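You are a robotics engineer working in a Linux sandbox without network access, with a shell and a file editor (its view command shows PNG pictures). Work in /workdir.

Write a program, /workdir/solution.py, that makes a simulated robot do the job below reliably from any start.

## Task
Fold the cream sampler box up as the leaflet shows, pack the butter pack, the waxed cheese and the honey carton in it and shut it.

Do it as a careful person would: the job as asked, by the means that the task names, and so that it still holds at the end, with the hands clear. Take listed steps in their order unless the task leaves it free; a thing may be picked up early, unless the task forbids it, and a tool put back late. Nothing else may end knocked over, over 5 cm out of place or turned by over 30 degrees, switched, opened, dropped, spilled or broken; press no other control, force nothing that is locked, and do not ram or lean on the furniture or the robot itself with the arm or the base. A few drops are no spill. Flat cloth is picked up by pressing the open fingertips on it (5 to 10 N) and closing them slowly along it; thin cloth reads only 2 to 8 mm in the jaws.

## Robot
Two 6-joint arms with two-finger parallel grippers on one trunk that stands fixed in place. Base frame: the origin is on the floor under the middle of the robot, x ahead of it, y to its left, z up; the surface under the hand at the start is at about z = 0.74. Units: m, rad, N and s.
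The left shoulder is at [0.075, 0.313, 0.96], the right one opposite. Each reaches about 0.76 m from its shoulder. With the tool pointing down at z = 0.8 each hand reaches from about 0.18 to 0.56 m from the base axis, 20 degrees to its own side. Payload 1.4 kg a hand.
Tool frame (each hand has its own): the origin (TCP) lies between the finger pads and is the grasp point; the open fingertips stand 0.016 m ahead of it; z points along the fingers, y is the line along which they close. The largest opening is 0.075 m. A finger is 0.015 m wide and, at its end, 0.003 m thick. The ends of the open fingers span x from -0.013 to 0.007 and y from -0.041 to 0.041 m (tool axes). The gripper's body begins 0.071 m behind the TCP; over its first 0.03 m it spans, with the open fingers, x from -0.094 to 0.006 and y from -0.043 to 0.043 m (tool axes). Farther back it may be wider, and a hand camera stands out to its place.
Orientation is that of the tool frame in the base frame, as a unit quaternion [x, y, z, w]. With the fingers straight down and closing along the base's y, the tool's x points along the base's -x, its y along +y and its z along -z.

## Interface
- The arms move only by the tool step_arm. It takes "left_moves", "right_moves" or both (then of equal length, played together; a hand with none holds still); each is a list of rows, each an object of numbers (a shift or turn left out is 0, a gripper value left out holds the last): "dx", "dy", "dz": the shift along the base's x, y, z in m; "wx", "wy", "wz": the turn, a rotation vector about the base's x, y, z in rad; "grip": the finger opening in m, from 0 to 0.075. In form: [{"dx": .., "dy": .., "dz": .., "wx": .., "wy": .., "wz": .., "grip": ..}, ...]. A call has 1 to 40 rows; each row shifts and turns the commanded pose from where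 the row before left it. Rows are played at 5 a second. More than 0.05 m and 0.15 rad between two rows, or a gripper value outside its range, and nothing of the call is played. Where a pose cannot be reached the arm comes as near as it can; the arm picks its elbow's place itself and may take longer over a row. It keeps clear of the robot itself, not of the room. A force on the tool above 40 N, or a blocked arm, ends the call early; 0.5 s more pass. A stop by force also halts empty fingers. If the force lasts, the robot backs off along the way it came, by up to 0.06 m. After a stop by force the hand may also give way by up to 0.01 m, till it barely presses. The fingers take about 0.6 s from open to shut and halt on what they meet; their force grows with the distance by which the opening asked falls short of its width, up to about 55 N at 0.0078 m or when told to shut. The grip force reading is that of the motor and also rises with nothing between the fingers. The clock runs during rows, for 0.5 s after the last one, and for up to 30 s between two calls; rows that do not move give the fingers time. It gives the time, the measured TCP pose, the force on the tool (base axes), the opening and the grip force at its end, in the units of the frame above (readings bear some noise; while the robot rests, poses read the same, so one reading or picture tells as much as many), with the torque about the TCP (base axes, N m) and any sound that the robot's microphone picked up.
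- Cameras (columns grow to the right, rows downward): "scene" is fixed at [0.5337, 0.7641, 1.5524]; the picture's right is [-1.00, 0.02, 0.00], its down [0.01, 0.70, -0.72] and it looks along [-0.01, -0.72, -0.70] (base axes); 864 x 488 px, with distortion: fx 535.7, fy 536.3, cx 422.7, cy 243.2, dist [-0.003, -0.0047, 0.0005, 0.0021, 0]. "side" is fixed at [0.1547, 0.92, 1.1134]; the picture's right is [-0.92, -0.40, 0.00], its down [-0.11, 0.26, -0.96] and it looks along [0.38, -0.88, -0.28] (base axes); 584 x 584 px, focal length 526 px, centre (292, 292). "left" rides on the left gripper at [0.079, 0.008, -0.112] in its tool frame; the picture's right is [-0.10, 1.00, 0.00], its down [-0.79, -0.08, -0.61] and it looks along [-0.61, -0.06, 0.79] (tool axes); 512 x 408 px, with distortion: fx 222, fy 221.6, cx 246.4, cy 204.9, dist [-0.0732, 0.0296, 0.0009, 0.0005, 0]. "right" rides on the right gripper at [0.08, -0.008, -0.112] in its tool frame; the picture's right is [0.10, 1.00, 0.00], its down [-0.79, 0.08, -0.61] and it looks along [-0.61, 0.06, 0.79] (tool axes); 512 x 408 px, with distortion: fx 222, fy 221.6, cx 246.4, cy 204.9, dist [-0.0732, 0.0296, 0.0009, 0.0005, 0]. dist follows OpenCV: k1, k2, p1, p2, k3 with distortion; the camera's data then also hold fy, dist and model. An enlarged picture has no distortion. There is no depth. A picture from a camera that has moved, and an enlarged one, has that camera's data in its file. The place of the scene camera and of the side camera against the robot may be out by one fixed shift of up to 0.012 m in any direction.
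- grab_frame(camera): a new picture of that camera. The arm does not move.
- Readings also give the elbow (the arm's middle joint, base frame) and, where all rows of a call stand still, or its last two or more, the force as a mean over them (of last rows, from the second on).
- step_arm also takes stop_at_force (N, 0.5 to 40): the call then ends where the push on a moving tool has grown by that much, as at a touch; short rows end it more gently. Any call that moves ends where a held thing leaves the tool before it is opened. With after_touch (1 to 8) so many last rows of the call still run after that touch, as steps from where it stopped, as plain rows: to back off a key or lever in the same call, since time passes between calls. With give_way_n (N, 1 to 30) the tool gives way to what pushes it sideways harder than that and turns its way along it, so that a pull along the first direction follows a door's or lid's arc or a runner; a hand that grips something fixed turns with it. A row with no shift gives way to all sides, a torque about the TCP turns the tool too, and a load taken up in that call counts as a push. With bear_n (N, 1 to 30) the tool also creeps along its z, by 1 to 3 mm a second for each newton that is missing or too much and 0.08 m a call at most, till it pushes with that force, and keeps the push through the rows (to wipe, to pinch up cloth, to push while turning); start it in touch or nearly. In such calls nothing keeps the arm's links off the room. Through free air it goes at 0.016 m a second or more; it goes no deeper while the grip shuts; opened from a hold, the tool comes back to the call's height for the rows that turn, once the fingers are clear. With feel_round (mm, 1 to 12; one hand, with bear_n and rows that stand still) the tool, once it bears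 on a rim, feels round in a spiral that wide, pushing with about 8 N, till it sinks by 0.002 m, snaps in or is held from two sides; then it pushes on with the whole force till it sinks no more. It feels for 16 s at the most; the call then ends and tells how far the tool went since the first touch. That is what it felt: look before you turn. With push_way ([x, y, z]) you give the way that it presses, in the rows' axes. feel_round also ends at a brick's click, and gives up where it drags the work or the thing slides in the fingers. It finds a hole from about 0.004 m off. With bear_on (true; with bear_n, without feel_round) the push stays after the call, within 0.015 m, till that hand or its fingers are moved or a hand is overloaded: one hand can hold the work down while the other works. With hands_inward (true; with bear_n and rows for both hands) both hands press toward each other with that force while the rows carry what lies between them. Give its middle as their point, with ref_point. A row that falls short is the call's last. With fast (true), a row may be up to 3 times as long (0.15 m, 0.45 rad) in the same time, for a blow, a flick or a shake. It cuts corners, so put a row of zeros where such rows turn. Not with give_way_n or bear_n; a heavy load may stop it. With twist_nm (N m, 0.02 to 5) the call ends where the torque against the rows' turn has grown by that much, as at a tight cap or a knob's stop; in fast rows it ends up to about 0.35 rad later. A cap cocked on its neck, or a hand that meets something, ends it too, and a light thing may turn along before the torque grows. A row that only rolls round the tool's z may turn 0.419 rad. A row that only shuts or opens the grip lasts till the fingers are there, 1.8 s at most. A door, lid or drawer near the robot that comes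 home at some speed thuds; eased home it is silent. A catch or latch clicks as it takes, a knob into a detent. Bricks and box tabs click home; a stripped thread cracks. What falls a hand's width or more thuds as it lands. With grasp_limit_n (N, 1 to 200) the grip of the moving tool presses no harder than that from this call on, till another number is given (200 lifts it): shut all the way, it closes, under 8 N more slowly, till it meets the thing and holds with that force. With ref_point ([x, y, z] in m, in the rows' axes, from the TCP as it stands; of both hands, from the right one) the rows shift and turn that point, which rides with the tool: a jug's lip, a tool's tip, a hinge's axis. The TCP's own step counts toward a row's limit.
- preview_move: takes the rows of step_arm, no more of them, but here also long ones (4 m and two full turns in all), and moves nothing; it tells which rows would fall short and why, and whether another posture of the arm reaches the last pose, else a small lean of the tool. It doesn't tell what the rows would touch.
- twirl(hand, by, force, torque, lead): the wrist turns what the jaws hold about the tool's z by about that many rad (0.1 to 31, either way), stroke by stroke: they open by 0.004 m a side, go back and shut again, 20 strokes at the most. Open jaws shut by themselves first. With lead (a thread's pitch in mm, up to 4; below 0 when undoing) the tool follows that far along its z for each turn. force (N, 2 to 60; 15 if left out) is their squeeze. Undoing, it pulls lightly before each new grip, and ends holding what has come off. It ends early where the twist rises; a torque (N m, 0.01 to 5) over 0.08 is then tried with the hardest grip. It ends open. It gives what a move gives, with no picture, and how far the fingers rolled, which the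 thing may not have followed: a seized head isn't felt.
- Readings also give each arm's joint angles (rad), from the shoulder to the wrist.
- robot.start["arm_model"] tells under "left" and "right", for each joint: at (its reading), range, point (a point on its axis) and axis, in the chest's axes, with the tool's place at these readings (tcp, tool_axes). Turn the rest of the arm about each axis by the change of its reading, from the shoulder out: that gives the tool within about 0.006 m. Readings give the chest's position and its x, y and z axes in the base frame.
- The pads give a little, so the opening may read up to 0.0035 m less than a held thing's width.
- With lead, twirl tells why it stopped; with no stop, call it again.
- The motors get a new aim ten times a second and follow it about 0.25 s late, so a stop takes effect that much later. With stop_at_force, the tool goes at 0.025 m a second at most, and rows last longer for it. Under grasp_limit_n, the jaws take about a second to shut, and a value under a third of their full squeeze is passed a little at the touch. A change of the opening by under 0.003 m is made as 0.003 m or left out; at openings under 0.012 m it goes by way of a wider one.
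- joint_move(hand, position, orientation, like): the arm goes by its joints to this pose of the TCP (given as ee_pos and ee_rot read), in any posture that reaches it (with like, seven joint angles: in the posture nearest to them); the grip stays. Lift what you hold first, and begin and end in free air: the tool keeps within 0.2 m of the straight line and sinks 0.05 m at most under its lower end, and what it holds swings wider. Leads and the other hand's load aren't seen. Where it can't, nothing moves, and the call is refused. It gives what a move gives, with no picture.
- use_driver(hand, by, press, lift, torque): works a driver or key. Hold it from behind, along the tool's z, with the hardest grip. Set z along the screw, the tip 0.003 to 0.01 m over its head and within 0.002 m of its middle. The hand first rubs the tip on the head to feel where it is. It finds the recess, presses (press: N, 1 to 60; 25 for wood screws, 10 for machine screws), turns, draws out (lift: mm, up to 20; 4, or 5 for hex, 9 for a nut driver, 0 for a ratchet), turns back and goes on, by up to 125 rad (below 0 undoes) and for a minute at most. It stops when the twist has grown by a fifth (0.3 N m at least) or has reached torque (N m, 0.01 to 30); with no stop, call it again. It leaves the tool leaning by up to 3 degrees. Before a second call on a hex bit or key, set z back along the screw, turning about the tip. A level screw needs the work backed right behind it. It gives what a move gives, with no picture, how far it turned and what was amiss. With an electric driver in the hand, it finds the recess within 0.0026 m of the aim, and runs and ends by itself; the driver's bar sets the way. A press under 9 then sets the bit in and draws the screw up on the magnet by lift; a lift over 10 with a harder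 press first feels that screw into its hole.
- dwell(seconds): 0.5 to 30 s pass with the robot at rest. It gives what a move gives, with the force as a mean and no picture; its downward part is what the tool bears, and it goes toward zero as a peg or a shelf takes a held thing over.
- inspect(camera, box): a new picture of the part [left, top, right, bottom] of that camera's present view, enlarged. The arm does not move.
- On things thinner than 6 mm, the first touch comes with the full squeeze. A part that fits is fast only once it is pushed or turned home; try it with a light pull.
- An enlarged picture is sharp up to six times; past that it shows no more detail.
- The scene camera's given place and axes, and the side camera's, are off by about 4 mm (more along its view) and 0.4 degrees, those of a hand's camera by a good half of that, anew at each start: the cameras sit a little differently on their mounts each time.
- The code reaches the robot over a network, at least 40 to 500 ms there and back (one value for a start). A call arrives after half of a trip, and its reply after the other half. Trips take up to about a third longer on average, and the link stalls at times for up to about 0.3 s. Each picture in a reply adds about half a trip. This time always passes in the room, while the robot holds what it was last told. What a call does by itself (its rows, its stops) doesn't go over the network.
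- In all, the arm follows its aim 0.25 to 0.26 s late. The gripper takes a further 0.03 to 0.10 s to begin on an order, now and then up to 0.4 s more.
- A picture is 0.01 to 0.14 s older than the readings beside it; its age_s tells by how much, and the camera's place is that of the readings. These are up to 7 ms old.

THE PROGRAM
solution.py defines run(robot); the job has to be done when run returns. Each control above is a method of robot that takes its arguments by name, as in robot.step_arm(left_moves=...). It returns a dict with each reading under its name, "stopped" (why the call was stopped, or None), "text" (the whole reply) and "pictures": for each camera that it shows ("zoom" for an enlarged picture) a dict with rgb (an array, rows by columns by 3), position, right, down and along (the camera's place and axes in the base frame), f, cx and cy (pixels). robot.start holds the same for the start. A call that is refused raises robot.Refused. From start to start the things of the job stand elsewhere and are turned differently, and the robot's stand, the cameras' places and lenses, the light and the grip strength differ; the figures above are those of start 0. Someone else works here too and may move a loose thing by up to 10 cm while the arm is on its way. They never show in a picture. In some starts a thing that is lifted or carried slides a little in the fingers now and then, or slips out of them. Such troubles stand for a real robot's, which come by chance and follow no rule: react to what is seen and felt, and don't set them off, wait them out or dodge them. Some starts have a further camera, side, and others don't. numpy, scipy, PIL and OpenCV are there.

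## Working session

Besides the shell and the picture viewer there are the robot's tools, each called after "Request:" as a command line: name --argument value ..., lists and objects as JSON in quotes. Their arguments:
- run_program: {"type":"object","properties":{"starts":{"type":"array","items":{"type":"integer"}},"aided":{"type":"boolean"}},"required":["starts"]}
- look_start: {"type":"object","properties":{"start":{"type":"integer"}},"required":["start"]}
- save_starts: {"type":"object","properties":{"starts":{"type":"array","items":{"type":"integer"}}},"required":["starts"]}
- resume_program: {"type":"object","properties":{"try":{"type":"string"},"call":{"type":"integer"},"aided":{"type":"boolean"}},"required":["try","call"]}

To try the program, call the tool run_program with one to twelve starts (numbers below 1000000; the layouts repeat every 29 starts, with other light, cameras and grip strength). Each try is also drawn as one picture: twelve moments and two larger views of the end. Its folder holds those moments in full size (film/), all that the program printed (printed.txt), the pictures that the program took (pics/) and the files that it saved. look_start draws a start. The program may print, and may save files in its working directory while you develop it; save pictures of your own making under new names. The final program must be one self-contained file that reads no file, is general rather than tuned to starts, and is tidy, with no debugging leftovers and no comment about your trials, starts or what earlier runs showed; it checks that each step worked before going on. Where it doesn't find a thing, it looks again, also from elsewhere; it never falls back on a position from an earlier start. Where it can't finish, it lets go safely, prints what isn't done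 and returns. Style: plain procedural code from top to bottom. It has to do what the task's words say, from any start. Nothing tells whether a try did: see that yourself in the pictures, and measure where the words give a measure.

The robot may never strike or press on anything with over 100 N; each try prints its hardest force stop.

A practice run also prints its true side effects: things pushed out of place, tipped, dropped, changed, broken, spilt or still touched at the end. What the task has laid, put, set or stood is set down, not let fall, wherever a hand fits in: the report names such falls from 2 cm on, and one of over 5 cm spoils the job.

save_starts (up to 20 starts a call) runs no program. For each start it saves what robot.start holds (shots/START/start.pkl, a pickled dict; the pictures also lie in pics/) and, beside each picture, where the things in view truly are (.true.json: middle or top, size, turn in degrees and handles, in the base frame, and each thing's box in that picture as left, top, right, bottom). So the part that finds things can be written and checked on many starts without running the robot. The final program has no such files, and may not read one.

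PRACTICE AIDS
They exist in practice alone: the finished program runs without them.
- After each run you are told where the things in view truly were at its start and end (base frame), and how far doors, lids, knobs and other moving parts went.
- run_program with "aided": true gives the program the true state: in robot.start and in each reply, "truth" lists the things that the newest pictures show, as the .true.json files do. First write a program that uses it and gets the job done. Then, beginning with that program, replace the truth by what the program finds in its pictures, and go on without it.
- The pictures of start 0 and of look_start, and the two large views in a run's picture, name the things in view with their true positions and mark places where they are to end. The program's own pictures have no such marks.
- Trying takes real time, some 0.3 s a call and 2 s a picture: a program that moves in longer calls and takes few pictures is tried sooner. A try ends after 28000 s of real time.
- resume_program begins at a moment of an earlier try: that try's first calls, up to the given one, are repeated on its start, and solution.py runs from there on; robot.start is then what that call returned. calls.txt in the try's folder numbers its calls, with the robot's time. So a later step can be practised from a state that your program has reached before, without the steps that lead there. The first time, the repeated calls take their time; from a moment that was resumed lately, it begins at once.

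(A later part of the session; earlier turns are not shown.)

```bash
cd /workdir
ls runs/029_start0 runs/030_start0; cat runs/029_start0/log.txt runs/030_start0/log.txt runs/028_start0/log.txt runs/027_start0/log.txt runs/026_start0/log.txt runs/025_start0/log.txt runs/024_start0/log.txt| cut -c1-200
python - <<'E'
import sys,pickle,json; sys.path.insert(0,'/workdir/v')
from vis0 import *
np.set_printoptions(precision=2,suppress=True,linewidth=200)
A={}
for s in range(20):
  d=pickle.load(open(f'/workdir/shots/{s}/start.pkl','rb'))
  for h in ('left','right'):
    pic=d['pictures'][h]; im=pic['rgb'].astype(float)+1; r,g,b=cv2.split(cv2.GaussianBlur(im,(0,0),.8))
    t=(g/r<.68)&(g/r>.3)&(b/g>.7)&(r>35); tm=np.median(im[t],0); A.setdefault('table',[]).append([tm[0],tm[1]/tm[0],tm[2]/tm[1],0,0])
    gm=np.median(im[385:400,220:280].reshape(-1,3),0); A.setdefault('grip',[]).append([gm[0],gm[1]/gm[0],gm[2]/gm[1],0,0])
    import glob
    for th in json.load(open(glob.glob(f'/workdir/shots/{s}/pics/*{h}.true.json')[0]))['things']:
        k=[k for k in th if 'box' in k or 'pix' in k]
        if th['name'] in('cream sampler box','butter pack','waxed cheese','honey carton') and k:
            l,tp,rr,bt=map(int,th[k[0]]); sl=np.s_[tp:bt,l:rr]; m=(~t[sl])&(r[sl]>110)
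            if 'chee' in th['name']: m&=g[sl]/r[sl]<.5
            if m.sum()>200:
                c=np.median(np.c_[r[sl][m],(g/r)[sl][m],(b/g)[sl][m]],0); A.setdefault(th['name'],[]).append([*c,c[1]/(tm[1]/tm[0]),c[2]/(tm[2]/tm[1])])
for k,v in A.items(): v=np.array(v); print(k,len(v),'min',v.min(0),'med',np.median(v,0),'max',v.max(0))
E
```

```text
runs/029_start0:
calls.txt
film
film.png
log.txt
pics
printed.txt
solution.py
states.pkl

runs/030_start0:
calls.txt
film
film.png
log.txt
pics
printed.txt
solution.py
states.pkl
83 push: box[0. 0.] 0 R tip[-61.6   2.    9.9] err[-0.9 -2.   7.6] F[ 2.5 -1.6 13.9] w8 fw=90 iw=110 wt=71 Ls=88 Rs=88
84 lim 30 ff 28: box[0. 0.] 0 R tip[-61.3   2.1   9.9] err[-1.2 -2.1  7.6] F[ 1.4 -0.6 13.2] w9 fw=90 iw=109 wt=71 Ls=88 Rs=88
{'fw': 89.9, 'iw': 109.4, 'wt': 70.7, 'Lfe': 89.6, 'bw': 0.1, 'Rfe': 89.6, 'Lbe': 71.8, 'Ls': 88.4, 'Rbe': 52.6, 'Rs': 88.3, 'lid': -0.1}
85 lim 20 ff 22: box[0. 0.] 0 R tip[-61.2   2.1   9.9] err[-1.3 -2.1  7.6] F[ 0.7 -0.4 12.4] w9 fw=90 iw=109 wt=71 Ls=88 Rs=88
{'fw': 89.9, 'iw': 109.2, 'wt': 71.0, 'Lfe': 89.6, 'bw': 0.1, 'Rfe': 89.6, 'Lbe': 71.8, 'Ls': 88.4, 'Rbe': 52.5, 'Rs': 88.4, 'lid': -0.1}
86 lim 14 ff 18: box[0. 0.] 0 R tip[-61.4   2.1   9.8] err[-1.1 -2.1  7.7] F[ 1.7 -0.9 12.4] w9 fw=90 iw=108 wt=72 Ls=88 Rs=88
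{'fw': 89.9, 'iw': 108.5, 'wt': 71.6, 'Lfe': 89.6, 'bw': 0.1, 'Rfe': 89.6, 'Lbe': 71.8, 'Ls': 88.4, 'Rbe': 52.5, 'Rs': 88.4, 'lid': -0.1}
87 lim 9 ff 12: box[0. 0.] 0 R tip[-61.2   2.2   9.6] err[-1.3 -2.2  7.9] F[ 0.  -0.8 13.1] w9 fw=90 iw=107 wt=74 Ls=88 Rs=88
{'fw': 89.8, 'iw': 106.7, 'wt': 73.5, 'Lfe': 89.6, 'bw': 0.1, 'Rfe': 89.6, 'Lbe': 71.8, 'Ls': 88.5, 'Rbe': 52.4, 'Rs': 88.5, 'lid': -0.1}
88 lim 5 ff 7: box[0. 0.] 0 R tip[-61.7   1.9   5.1] err[-0.8 -1.9 12.4] F[ 1.9 -0.7  8.4] w10 fw=90 iw=104 wt=76 Ls=89 Rs=89
{'fw': 89.7, 'iw': 104.4, 'wt': 75.8, 'Lfe': 89.6, 'bw': 0.1, 'Rfe': 89.6, 'Lbe': 71.8, 'Ls': 88.6, 'Rbe': 52.3, 'Rs': 88.6, 'lid': -0.1}
90 off: box[0. 0.] 0 R tip[-64.9   3.3 115.8] err[ 2.9 -3.3  4.2] F[ 0.  -2.7 -0.3] w30 wt=76 iw=103 fw=90 Ls=89 Rs=88
91 away: box[0. 0.] 0 iw=103 fw=90 wt=76 Ls=89 Rs=88
92 unheld: box[0. 0.] 0 wt=76 iw=103 Ls=89 fw=90 Rs=88
93 end: box[0. 0.] 0 wt=76 fw=90 iw=103 Lfe=90 Rfe=90 Rbe=62
91 above: box[0. 0.] 0 R tip[-59.4  -0.1  76.6] err[ 3.4  0.1 -1.6] F[ 0.8 -0.1  0.7] w0 wt=76 iw=103 fw=90 Ls=89 Rs=88
92 press 4: box[0. 0.] 0 R tip[-56.9   0.6  54.9] err[ 2.9 -0.6  0.1] F[-1.4  2.6  2.7] w0 wt=77 iw=102 fw=90 Ls=89 Rs=89
{'wt': 77.3, 'iw': 101.7, 'fw': 89.6, 'bw': 0.1, 'Lbe': 71.8, 'Lfe': 89.6, 'Rfe': 89.6, 'Ls': 88.6, 'Rbe': 52.2, 'Rs': 88.6, 'lid': -0.1}
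  TEXT ['heard: click, click']
  * heard click, click
93 press 8: box[0. 0.] 0 R tip[-56.7   0.4  53.9] err[ 2.7 -0.4  1.1] F[-1.3  0.6  7.4] w0 wt=80 iw=99 fw=90 Ls=89 Rs=89
{'wt': 80.5, 'iw': 98.6, 'fw': 89.5, 'bw': 0.1, 'Lbe': 71.8, 'Lfe': 89.6, 'Rfe': 89.6, 'Ls': 88.7, 'Rbe': 52.1, 'Rs': 88.7, 'lid': -0.1}
94 press 12: box[0. 0.] 0 R tip[-57.    0.4  53.4] err[ 3.  -0.4  1.6] F[-0.7  0.1 11. ] w0 wt=80 iw=99 fw=90 Ls=89 Rs=89
{'wt': 80.5, 'iw': 98.6, 'fw': 89.5, 'bw': 0.1, 'Lbe': 71.8, 'Lfe': 89.6, 'Rfe': 89.6, 'Ls': 88.7, 'Rbe': 52.1, 'Rs': 88.7, 'lid': -0.1}
95 press 16: box[0. 0.] 0 R tip[-57.5   0.5  53.1] err[ 3.5 -0.5  1.9] F[-0.8 -1.6 14.9] w0 wt=80 iw=99 fw=90 Ls=89 Rs=89
{'wt': 80.5, 'iw': 98.6, 'fw': 89.5, 'bw': 0.1, 'Lbe': 71.8, 'Lfe': 89.6, 'Rfe': 89.6, 'Ls': 88.7, 'Rbe': 52.1, 'Rs': 88.7, 'lid': -0.1}
96 press 20: box[0. 0.] 0 R tip[-57.7   0.2  52.2] err[ 3.7 -0.2  2.8] F[ 1.3 -1.3 17.7] w0 wt=82 iw=97 fw=90 Ls=89 Rs=89
{'wt': 82.5, 'iw': 96.6, 'fw': 89.5, 'bw': 0.1, 'Lbe': 71.8, 'Lfe': 89.6, 'Rfe': 89.6, 'Ls': 88.8, 'Rbe': 52.0, 'Rs': 88.8, 'lid': -0.1}
97 press 25: box[0. 0.] 0 R tip[-57.4   0.5  51.6] err[ 3.4 -0.5  3.4] F[ 0.4  0.7 22.6] w0 wt=86 iw=93 fw=90 Ls=89 Rs=89
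{'wt': 86.1, 'iw': 93.1, 'fw': 89.6, 'bw': 0.1, 'Lbe': 71.8, 'Lfe': 89.6, 'Rfe': 89.6, 'Ls': 89.0, 'Rbe': 51.9, 'Rs': 89.0, 'lid': -0.1}
98 press 30: box[0. 0.] 0 R tip[-58.9   2.2  49.3] err[ 4.9 -2.2  5.7] F[ 1.  -1.2 27.2] w0 wt=90 iw=89 fw=90 Ls=89 Rs=89
{'wt': 90.3, 'iw': 88.9, 'fw': 89.7, 'bw': 0.1, 'Lbe': 71.8, 'Lfe': 89.6, 'Rfe': 89.6, 'Ls': 89.2, 'Rbe': 51.7, 'Rs': 89.2, 'lid': -0.1}
99 off: box[0. 0.] 0 R tip[-56.2   2.  116.6] err[ 2.2 -2.   3.4] F[-2.1  3.  -1.3] w0 wt=90 iw=89 fw=89 Ls=89 Rs=89
102 end: box[0. 0.] 0 wt=90 fw=89 iw=89 Lfe=90 Rfe=90 Rbe=62
cream sampler box
butter pack
cream sampler box inside
waxed cheese
honey carton
{'name': 'cream sampler box back wall', 'centre': [0.396, 0.013, 0.741], 'moves': 'turns', 'axis': [1.0, -0.02, 0.0], 'pivot': [0.396, -0.012, 0.741], 'now': 0.1, 'shut_open': [90.0, 0.0]}
{'name': 'cream sampler box wall top', 'centre': [0.393, -0.142, 0.794], 'moves': 'turns', 'axis': [-1.0, 0.02, 0.0], 'pivot': [0.393, -0.146, 0.792], 'now': 69.6, 'shut_open': [90.0, 0.0]}
cream sampler box left back ear
{'name': 'cream sampler box inner wall', 'centre': [0.393, -0.138, 0.77], 'handles': [[0.393, -0.138, 0.753]], 'moves': 'turns', 'axis': [-1.0, 0.02, 0.0], 'pivot': [0.393, -0.139, 0.795], 'now': 108.
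{'name': 'cream sampler box front wall', 'centre': [0.393, -0.146, 0.767], 'moves': 'turns', 'axis': [-1.0, 0.02, 0.0], 'pivot': [0.393, -0.145, 0.741], 'now': 89.8, 'shut_open': [90.0, 0.0]}
cream sampler box left side
cream sampler box right back ear
cream sampler box left front ear
cream sampler box right side
cream sampler box right front ear
cream sampler box lid
89 above: box[0. 0.] 0 R tip[-59.1  -0.4  75.8] err[ 1.1  0.4 -0.8] F[ 0.8 -0.3  0.6] w0 wt=70 iw=109 fw=90 Ls=88 Lfe=90 Rs=88
90 press 4: box[0. 0.] 0 R tip[-58.2   0.9  55.5] err[ 4.2 -0.9 -0.5] F[-1.3  0.6  4.1] w0 wt=70 iw=109 fw=90 Lfe=90 Ls=88 Rs=88
91 press 8: box[0. 0.] 0 R tip[-58.4   0.9  55. ] err[ 4.4 -0.9 -0. ] F[ 0.  -0.6  8.4] w0 wt=70 iw=109 fw=90 Lfe=90 Ls=88 Rs=88
92 press 12: box[0. 0.] 0 R tip[-58.5   0.8  54.5] err[ 4.5 -0.8  0.5] F[-0.4  1.3 11.1] w0 wt=70 iw=109 fw=90 Lfe=90 Ls=88 Rs=88
93 press 16: box[0. 0.] 0 R tip[-58.7   0.8  54. ] err[ 4.7 -0.8  1. ] F[-1.2  0.2 15.1] w0 wt=70 iw=108 fw=90 Lfe=90 Ls=88 Rs=88
94 press 20: box[0. 0.] 0 R tip[-58.4   0.9  53.4] err[ 4.4 -0.9  1.6] F[-0.9 -2.3 19.8] w0 wt=70 iw=108 fw=90 Lfe=90 Ls=88 Rs=88
95 press 25: box[0. 0.] 0 R tip[-58.6   1.   53. ] err[ 4.6 -1.   2. ] F[-1.   0.6 24.1] w0 wt=70 iw=108 fw=90 Lfe=90 Ls=88 Rs=88
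['stopped', 'text', 'time', 'left_ee_pos', 'left_ee_rot', 'left_contact_force', 'left_wrist_torque', 'left_width', 'left_finger_force', 'left_joint angles', 'left_elbow', 'right_ee_pos', 'right_ee_rot
85 above: box[0. 0.] 0 R tip[-63.3   0.2  76.3] err[ 1.3 -0.2 -1.3] F[ 0.9 -0.1  0.7] w0 wt=70 iw=109 fw=90 Ls=88 Lfe=90 Rfe=90 Rs=88
86 press 4: box[0. 0.] 0 R tip[-64.9   2.   53.7] err[ 2.9 -2.   1.3] F[-0.1  0.3  1.7] w0 wt=70 iw=109 fw=90 Lfe=90 Rfe=90 Ls=88 Rs=88
87 press 8: box[0. 0.] 0 R tip[-65.8   1.9  51.3] err[ 3.8 -1.9  3.7] F[-0.3  0.9  6.1] w0 wt=70 iw=109 fw=90 Lfe=90 Rfe=90 Ls=88 Rs=88
88 press 12: box[0. 0.] 0 R tip[-66.1   1.7  50.8] err[ 4.1 -1.7  4.2] F[-1.  -2.3 11.3] w0 wt=70 iw=109 fw=90 Lfe=90 Rfe=90 Ls=88 Rs=88
89 press 16: box[0. 0.] 0 R tip[-68.2   2.1  50.4] err[ 6.2 -2.1  4.6] F[-2.3  0.8 11.8] w0 wt=56 iw=70 fw=87 Lfe=89 Rfe=89 Ls=85 Rs=85
90 press 20: box[0. 0.] 0 R tip[-92.4   8.7  28.2] err[30.4 -8.7 26.8] F[-3.3  0.   5.3] w0 wt=47 fw=64 iw=59 Lfe=84 Rfe=85 Ls=82 Rs=84
91 press 25: box[0. 0.] 0 R tip[-94.3  10.9  17. ] err[ 32.3 -10.9  38. ] F[-3.7 -0.2  6. ] w0 fw=70 wt=49 iw=55 Lfe=92 Rfe=86 Ls=82 Rs=84
93 off: box[0. 0.] 0 R tip[-64.3   1.6 116.2] err[ 2.3 -1.6  3.8] F[-2.1  4.  -0.8] w0 iw=54 wt=42 Ls=75 fw=51 Lfe=84 Rs=78 Rfe=79
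94 away: box[0. 0.] 0 Ls=75 fw=51 iw=54 Lfe=84 Rs=78 wt=42 Rfe=79
95 unheld: box[0. 0.] 0 iw=54 Ls=75 Lfe=84 fw=51 wt=42 Rs=73 Rfe=79
96 end: box[0. 0.] 0 wt=42 iw=54 fw=51 Lfe=84 Rfe=79 Rbe=62
79 down: box[0. 0.] 0 R tip[-44.5   0.9  41.5] err[-6.5 -0.9 -2.6] F[ 0.8  0.3 11.7] w50 wt=67 iw=38 fw=91 Lfe=110 Rfe=106 Ls=91 Rs=89
80 down: box[0. 0.] 0 R tip[-50.7   1.9  10.3] err[-3.6 -1.9 13.9] F[-0.1  3.7  4.4] w32 iw=54 fw=90 wt=97 Lfe=91 Rfe=90 Ls=90 Rs=90
81 down: box[0. 0.] 0 R tip[-55.7   2.2  11. ] err[-3.2 -2.2  7.8] F[ 0.5 -1.7  3.7] w20 iw=83 fw=89 wt=83 Lfe=90 Rfe=90 Ls=89 Rs=89
82 shut: box[0. 0.] 0 R tip[-61.1   1.9  11.3] err[-1.4 -1.9  6.2] F[ 2.5 -3.2  1.7] w8 fw=90 iw=110 wt=70 Lfe=90 Rfe=90 Ls=88 Rs=88
0.2229, 1.1539]
right joints allow a turn about the tool's z of: [1.571, -2.618]
chest position: [-0.0003, 0.0002, 0.9601]
chest axes: [[1.0, 0.0, 0.0002], [0.0, 1.0, -0.0001], [-0.0002, 0.0001, 1.0]]
84 rest: box[0. 0.] 0 R tip[-65.1   1.7 116.5] err[-1.4 -1.7  5. ] F[-0.8  2.3 -1.6] w30 wt=70 iw=109 fw=90 Ls=88 Lfe=90 Rs=88 Rfe=90
88 end: box[0. 0.] 0 wt=48 iw=59 fw=50 Lfe=84 Rfe=82 Rbe=62
67 pinched: box[0. 0.] 0 R tip[-137.6    1.1   20.1] err[-1.7 -1.1  1.2] F[1.7 1.2 0.4] w2 iw=5 wt=36 fw=3 Ls=75 Rfe=79 Lfe=83 Rs=78
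68 up: box[0. 0.] 0 R tip[-124.9    0.1   41.8] err[ 0.8 -0.1 11.6] F[ 0.1 -2.3 -5.1] w2 iw=5 wt=40 fw=20 Ls=75 Rfe=79 Lfe=83 Rs=77
69 up: box[0. 0.] 0 R tip[-100.1   -0.5   66.4] err[5.1 0.5 9. ] F[-2.6  1.9 -4.9] w2 iw=4 wt=34 fw=48 Lfe=83 Rfe=79 Ls=75 Rs=77
70 up: box[0. 0.] 0 R tip[-68.6  -0.2  77.2] err[9.9 0.2 4.2] F[-4.4  2.9 -2.4] w2 iw=2 wt=32 fw=74 Lfe=84 Rfe=85 Ls=74 Rs=77
72 rest: box[0. 0.] 0 R tip[-114.5    2.1  112.1] err[ 0.9 -2.1  3.9] F[ 1.   0.8 -1.4] w30 iw=3 wt=32 Ls=74 fw=35 Lfe=84 Rs=78 Rfe=79
74 roll: box[0. 0.] 0 R tip[-39.5   1.8  83.4] err[-2.3 -1.8  2.9] F[-2.1  1.6  1.1] w0 iw=8 wt=53 fw=79 Ls=74 Lfe=88 Rfe=86 Rs=78
76 roll: box[0. 0.] 0 R tip[-21.2   1.3  64. ] err[-5.3 -1.3 -4.5] F[-0.4  0.3  7. ] w0 iw=15 wt=64 fw=89 Lfe=109 Ls=80 Rfe=104 Rs=82
78 open: box[0. 0.] 0 R tip[-48.8   0.   58.2] err[-7.7 -0.   1.3] F[ 2.3 -1.4  5.3] w60 iw=17 wt=66 fw=92 Lfe=113 Rfe=109 Ls=84 Rs=84
79 down: box[0. 0.] 0 R tip[-44.4   0.3  46.9] err[-16.1  -0.3 -14.4] F[1.4 0.8 7.2] w46 iw=18 wt=80 fw=90 Lfe=110 Rfe=105 Ls=90 Rs=89
81 down: box[0. 0.] 0 R tip[-58.7   0.   34.8] err[-10.8  -0.  -16.3] F[2.4 0.1 6.4] w17 wt=98 fw=90 iw=56 Lfe=91 Rfe=91 Ls=90 Rs=90
83 shut: box[0. 0.] 0 R tip[-58.    1.1  34.6] err[ -4.5  -1.1 -17.1] F[-2.3  3.1  7.1] w14 wt=97 fw=89 iw=63 Lfe=90 Rfe=90 Ls=90 Rs=90
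nger_force: 52.5
right_joint angles: [0.394, 0.691, 0.0, 1.674, 0.761, 1.538, 0.414]
right_elbow: [0.2341, -0.228, 1.1641]
right joints allow a turn about the tool's z of: [1.571, -2.618]
chest position: [-0.0004, 0.0001, 0.9601]
chest axes: [[1.0, 0.0, 0.0004], [0.0, 1.0, 0.0], [-0.0004, 0.0, 1.0]]
84 rest: box[0. 0.] 0 R tip[-66.8   2.7 120.1] err[ 0.3 -2.7  1.4] F[-0.5  1.8 -2.5] w30 iw=31 wt=53 Ls=75 fw=50 Lfe=84 Rs=84 Rfe=82
  UNREACH right 0.091 [ -36.5 -103.4  117.1] [ 0.5  1.1  0.6  1.5  1.5 -0.9]
  seat -0.3824414026465206 -0.5479533169827633
  seat -2.4533343682278854 -0.4022684640971885
64 bitten: box[-2.9 -4.1] 0 R tip[-92.5  -2.9  44. ] err[-41.3   3.2  -2.8] F[-3.   0.   3.8] w50 iw=15 fw=4 wt=72
65 rest: box[-2.9 -4.1] 0 iw=4 wt=34 fw=1
66 under: box[-2.9 -4.1] 0 R tip[-161.2    1.7    2.9] err[ 1.7 -1.7  2.1] F[-0.7 -1.8 -1.2] w0 iw=4 wt=34 fw=1 Lbe=72 Ls=75 Rbe=58 Lfe=83 Rs=78 Rfe=79
67 up: box[-2.9 -4.1] 0 R tip[-106.9    0.9   84.6] err[-9.5 -0.9 -6.1] F[ 0.  -0.4 -0.5] w0 iw=3 Lbe=72 wt=34 Ls=75 Rbe=58 Lfe=83 Rfe=79 Rs=78
68 up: box[-2.9 -4.1] 0 R tip[-61.3   3.8  96.4] err[-9.2 -3.8 -3.4] F[-0.6 -1.6 -0.5] w0 Lbe=72 Ls=75 Lfe=83 Rbe=58 iw=3 wt=34 Rfe=79 Rs=78
70 roll: box[-2.9 -4.1] 0 R tip[-39.1   6.3  84.6] err[-8.5 -6.3  6.2] F[-0.6  0.9  0.2] w0 Lbe=72 Lfe=83 Ls=75 Rbe=58 Rfe=79 wt=34 Rs=78 iw=3
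72 roll: box[-2.9 -4.1] 0 R tip[-29.4   4.4  62.4] err[-1.4 -4.4 13.7] F[ 0.9 -0.4  0.5] w0 Lfe=83 Lbe=72 Ls=75 Rfe=79 Rbe=58 wt=34 Rs=78 iw=3
74 roll: box[-2.9 -4.1] 0 R tip[-32.    6.7  38.1] err[ 8.5 -6.7 16.9] F[-4.   4.6 -0.1] w0 Lfe=83 Lbe=72 Rfe=79 Ls=75 wt=34 Rbe=58 iw=3 Rs=78
table 40 min [67.    0.51  0.79  0.    0.  ] med [122.     0.57   0.86   0.     0.  ] max [169.     0.61   0.96   0.     0.  ]
grip 40 min [36.    0.85  0.85  0.    0.  ] med [61.    0.96  0.91  0.    0.  ] max [83.    1.03  1.02  0.    0.  ]
cream sampler box 38 min [128.87   0.77   0.63   1.29   0.65] med [224.81   0.92   0.83   1.63   0.96] max [255.57   1.     0.89   1.8    1.01]
honey carton 20 min [116.23   0.57   0.4    1.01   0.48] med [212.45   0.7    0.45   1.24   0.51] max [251.36   1.15   1.16   2.07   1.34]
butter pack 39 min [142.39   0.79   0.46   1.47   0.53] med [201.34   0.88   0.52   1.54   0.59] max [239.62   0.93   0.63   1.63   0.69]
waxed cheese 20 min [126.56   0.23   0.67   0.39   0.79] med [139.29   0.25   0.76   0.44   0.88] max [168.65   0.27   0.9    0.49   0.94]
```

```bash
cd /workdir; ls; ls w v
```

```text
pics
runs
shots
solution.py
start0
v
w
v:
an1.py
an2.py
an3.py
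fits.pkl
vis0.py

w:
__pycache__
a.png
fitk.py
geo.py
kin.py
lib.py
rect.py
s0.png
s1.png
s2.py
show.py
steps.py
top.py
```

```bash
cd /workdir; cat w/lib.py
```

```text
import numpy as np, pickle, os, glob, cv2
from scipy.spatial.transform import Rotation as Rot
np.set_printoptions(precision=1,suppress=True,linewidth=220)
H=('left','right')
DOWN=np.diag([-1.,1,-1])
TIP=np.array([-.003,0,.016])
def rz(d): return Rot.from_euler('z',d,degrees=True).as_matrix()
def rx(d): return Rot.from_euler('x',d,degrees=True).as_matrix()
def ry(d): return Rot.from_euler('y',d,degrees=True).as_matrix()
SH={'right side':'Rs','left side':'Ls','right front ear':'Rfe','left front ear':'Lfe','right back ear':'Rbe','left back ear':'Lbe','front wall':'fw','wall top':'wt','inner wall':'iw','back wall':'bw','lid':'lid','right lid wing':'Rw','left lid wing':'Lw','lid flap':'fl'}
KP=np.array([80,80,80,10,10,10.]); JJ=[0,1,3,4,5,6]
AM=pickle.load(open('/workdir/shots/0/start.pkl','rb'))['arm_model']
ARM={h:dict(p=np.array(AM[h]['point'])[JJ]+[0,0,.96],a=np.array(AM[h]['axis'])[JJ],q=np.array(AM[h]['at'])[JJ],lim=np.array(AM[h]['range'])[JJ],tcp=np.array(AM[h]['tcp'])+[0,0,.96],R=Rot.from_matrix(np.array(AM[h]['tool_axes']).T).as_matrix()) for h in H}
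def fk(h,q):
    m=ARM[h]; R=np.eye(3); t=np.zeros(3); pts=[]; ax=[]
    for p,a,r in zip(m['p'],m['a'],Rot.from_rotvec(m['a']*(q-m['q'])[:,None]).as_matrix()):
        pts.append(R@p+t); ax.append(R@a); t=t+R@(p-r@p); R=R@r
    T=R@m['tcp']+t; ax=np.array(ax)
    return T,R@m['R'],np.vstack([np.cross(ax,T-np.array(pts)).T,ax.T])
def ik(h,p,R,q,off=np.zeros(3)):
    """joint angles that put the tool point off at p, turned as nearly like R as the joint ranges allow"""
    lo,hi=ARM[h]['lim'][:,0]+.05,ARM[h]['lim'][:,1]-.05; w=np.array([1,1,1,.03,.03,.03]); lo[2]=.6; q=np.clip(q,lo,hi)
    for i in range(40):
        T,Rq,Jm=fk(h,q); a=Rq@off; Jm[:3]+=np.cross(Jm[3:].T,a).T
        e=np.r_[p-T-a,Rot.from_matrix(R@Rq.T).as_rotvec()]*w; Jm=Jm*w[:,None]; free=np.ones(6,bool)
        for _ in range(3):
            A=Jm*free; d=np.linalg.solve(A.T@A+2e-6*np.eye(6),A.T@e)
            stuck=((q<=lo)&(d<0))|((q>=hi)&(d>0))
            if not stuck.any(): break
            free&=~stuck
        q=np.clip(q+d/max(1,abs(d).max()/.2),lo,hi)
        if abs(d).max()<1e-5: break
    return q,np.linalg.norm(e[3:])/.03+np.linalg.norm(e[:3])*20
def P(p=None,R=None,g=None,F=None,off=TIP): return (p,R,g,F,off)
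class X:
    def __init__(s,robot,state=None):
        s.rb=robot; s.r=robot.start; s.n=0; s.f=open('log.txt','w'); s.states={}
        s.cmd={h:[np.array(s.r[h+'_ee_pos']),Rot.from_quat(s.r[h+'_ee_rot']).as_matrix(),s.r[h+'_width'],np.array(s.r[h+'_ee_pos']),Rot.from_quat(s.r[h+'_ee_rot']).as_matrix(),np.zeros(3),np.array(s.r[h+'_joint angles'])[JJ]] for h in H} if 'left_ee_pos' in s.r else None
        s.truth=s.r.get('truth')
        if state:
            s.n=state[1]; s.cmd,s.r=pickle.load(open(glob.glob(f'/workdir/runs/{state[0]:03d}_*/states.pkl')[0],'rb'))[state[1]]
            s.truth=s.r.get('truth')
    def log(s,*a): print(*a,file=s.f,flush=True)
    def done(s,r):
        s.n+=1
        if 'left_ee_pos' in r: s.r={k:v for k,v in r.items() if k!='pictures'}
        if 'truth' in r: s.truth=r['truth']
        s.states[s.n]=({h:[np.array(x) for x in s.cmd[h]] for h in H},s.r); pickle.dump(s.states,open('states.pkl','wb'))
        return r
    def pose(s,h): return np.array(s.r[h+'_ee_pos']),Rot.from_quat(s.r[h+'_ee_rot']).as_matrix()
    def tip(s,h,off=TIP): p,R=s.pose(h); return p+R@off
    def ctip(s,h,off=TIP): return s.cmd[h][3]+s.cmd[h][4]@off
    def box(s):
        t=[t for t in s.truth if t['name']=='cream sampler box'][0]
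        return np.array([t['centre'][0],t['centre'][1],.74]),rz(t['yaw']+90)
    def ang(s): return {SH[t['name'][18:]]:t['now'] for t in s.truth if 'now' in t}
    def setframe(s): s.c,s.B=s.box()
    def W(s,u,v,z): return s.c+s.B@np.array([u,v,z])/1000
    def L(s,p): return s.B.T@(p-s.c)*1000
    def go(s,left=None,right=None,v=.03,w=.13,df=3,**kw):
        """each: list of P(...) way points; equal number for both hands"""
        W={h:(x if isinstance(x,list) else [x]) for h,x in zip(H,(left,right)) if x is not None}
        warned=False; rows={h:[] for h in W}; poses={h:[] for h in W}
        cur={h:list(s.cmd[h]) for h in W}   # cmd p,R,g, wanted p,R,F,q
        for k in range(max(len(x) for x in W.values())):
            n=1; seg={}
            for h in W:
                wp=W[h][k] if k<len(W[h]) else P()
                p,R,g,F,off=wp
                g0,p0,R0,F0=cur[h][2:6]; R=R0 if R is None else R; g=g0 if g is None else g; F=F0 if F is None else np.array(F,float)
                t0=p0+R0@off; p=t0 if p is None else p
                rv=Rot.from_matrix(R@R0.T).as_rotvec(); seg[h]=(t0,p,R0,rv,g0,g,F0,F,off)
                n=max(n,int(np.ceil(np.linalg.norm(p-t0)/v)),int(np.ceil(np.linalg.norm(rv)/w)),int(np.ceil(np.linalg.norm(F-F0)/df)))
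            for h in W:
                t0,p,R0,rv,g0,g,F0,F,off=seg[h]
                for i in range(1,n+1):
                    R=Rot.from_rotvec(rv*i/n).as_matrix()@R0; pw=t0+(p-t0)*i/n-R@off; f=F0+(F-F0)*i/n
                    q,e=ik(h,pw+R@off,R,cur[h][6],off)
                    if e>.09 and not warned: warned=True; s.log('  UNREACH',h,round(e,3),s.L(pw+R@off),q)
                    _,Rq,Jm=fk(h,q); lim=ARM[h]['lim']; pc,Rc,_=fk(h,np.clip(q+Jm.T@np.r_[f,np.cross(Rq@off,f)]/KP,lim[:,0]+.03,lim[:,1]-.03))
                    d=pc-cur[h][0]; r=Rot.from_matrix(Rc@cur[h][1].T).as_rotvec(); gg=float(g0+(g-g0)*i/n)
                    if np.linalg.norm(d)<5e-5 and np.linalg.norm(r)<3e-4: pc,Rc=cur[h][:2]; d=r=np.zeros(3)
                    rows[h].append(dict(dx=float(d[0]),dy=float(d[1]),dz=float(d[2]),wx=float(r[0]),wy=float(r[1]),wz=float(r[2]),grip=min(max(gg,0),.075)))
                    cur[h]=[pc,Rc,gg,pw,R,f,q]; poses[h].append(cur[h])
        N=len(next(iter(rows.values()))); r2={h:[] for h in rows}; p2={h:[] for h in rows}
        for i in range(N):
            k=int(max(max(np.linalg.norm([rows[h][i][c] for c in ('dx','dy','dz')])/.048,np.linalg.norm([rows[h][i][c] for c in ('wx','wy','wz')])/.148) for h in rows))+1
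            for h in rows:
                r2[h]+=[{c:(v if c=='grip' else v/k) for c,v in rows[h][i].items()}]*k; p2[h]+=[poses[h][i]]*k
        rows,poses=r2,p2; N=len(next(iter(rows.values())))
        for a in range(0,N,40):
            r=s.rb.step_arm(**{h+'_moves':rows[h][a:a+40] for h in rows},**kw)
            for h in rows: s.cmd[h]=list(poses[h][min(a+40,N)-1])
            if r['stopped']:
                s.log('  STOP',r['stopped'])
                for h in H:
                    p=np.array(r[h+'_ee_pos']); R=Rot.from_quat(r[h+'_ee_rot']).as_matrix()
                    s.cmd[h]=[p,R,s.cmd[h][2],p,R,np.zeros(3),np.array(r[h+'_joint angles'])[JJ]]
            if extra(r): s.log('  TEXT',extra(r))
            for k in r:
                if 'sound' in k or 'short' in k or 'reach' in k or 'hear' in k: s.log('  *',k,r[k])
            s.done(r)
            if r['stopped'] or any('reach' in k for k in r): raise RuntimeError('stopped')
        return r
    def st(s,tag,hands=H,keys=None):
        c,B=s.box(); o=f'{s.n} {tag}: box{s.L(c)[:2]} {np.degrees(np.arctan2((s.B.T@B)[1,0],(s.B.T@B)[0,0])):.0f}'
        t=[t for t in s.truth if t['name']=='cream sampler box'][0]
        if t['tilt']: o+=f" tilt{t['tilt']}"
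        for h in hands:
            o+=f" {h[0].upper()} tip{s.L(s.tip(h))} err{s.L(s.ctip(h))-s.L(s.tip(h))} F{s.B.T@np.array(s.r[h+'_contact_force'])} w{s.r[h+'_width']*1000:.0f}"
        s.log(o,' '.join(f'{k}={v:.0f}' for k,v in s.ang().items() if abs(v)>.5 and (keys is None or k in keys)))
    def pic(s,cam): return s.done(s.rb.grab_frame(camera=cam))['pictures'][cam]
    def zoom(s,cam,P,r=.15):
        c=s.rb.start['pictures'][cam] if cam in s.rb.start.get('pictures',{}) and 'dist' in s.rb.start['pictures'].get('left',{}) else None
        if c is None:
            st=glob.glob(os.getcwd())[0].split('start')[1].split('_')[0]
            c=pickle.load(open(f'/workdir/shots/{st}/start.pkl','rb'))['pictures'][cam]
        d=P-c['position']; z=d@c['along']; x=c['f']*(d@c['right'])/z+c['cx']; y=c['f']*(d@c['down'])/z+c['cy']; k=c['f']*r/z
        h,w=c['rgb'].shape[:2]; ky=k*h/w
        return s.done(s.rb.inspect(camera=cam,box=[int(max(x-k,0)),int(max(y-ky,0)),int(min(x+k,w)),int(min(y+ky,h))]))['pictures']['zoom']
import re
def extra(r): return [l for l in r['text'].split('\n') if not re.match(r'(left|right|chest|time)',l)]
def _sync(s,h,p,R):
    q,e=ik(h,p,R,np.array(s.r[h+'_joint angles'])[JJ])
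    r=s.rb.joint_move(hand=h,position=[float(v) for v in p],orientation=[float(v) for v in Rot.from_matrix(R).as_quat()],like=[float(v) for v in np.insert(q,2,0)])
    s.cmd[h]=[p,R,s.cmd[h][2],p,R,np.zeros(3),q]; s.done(r)
    s.log('sync',h,np.degrees(np.array(r[h+'_joint angles'])[JJ]-q),extra(r))
X.sync=_sync
```

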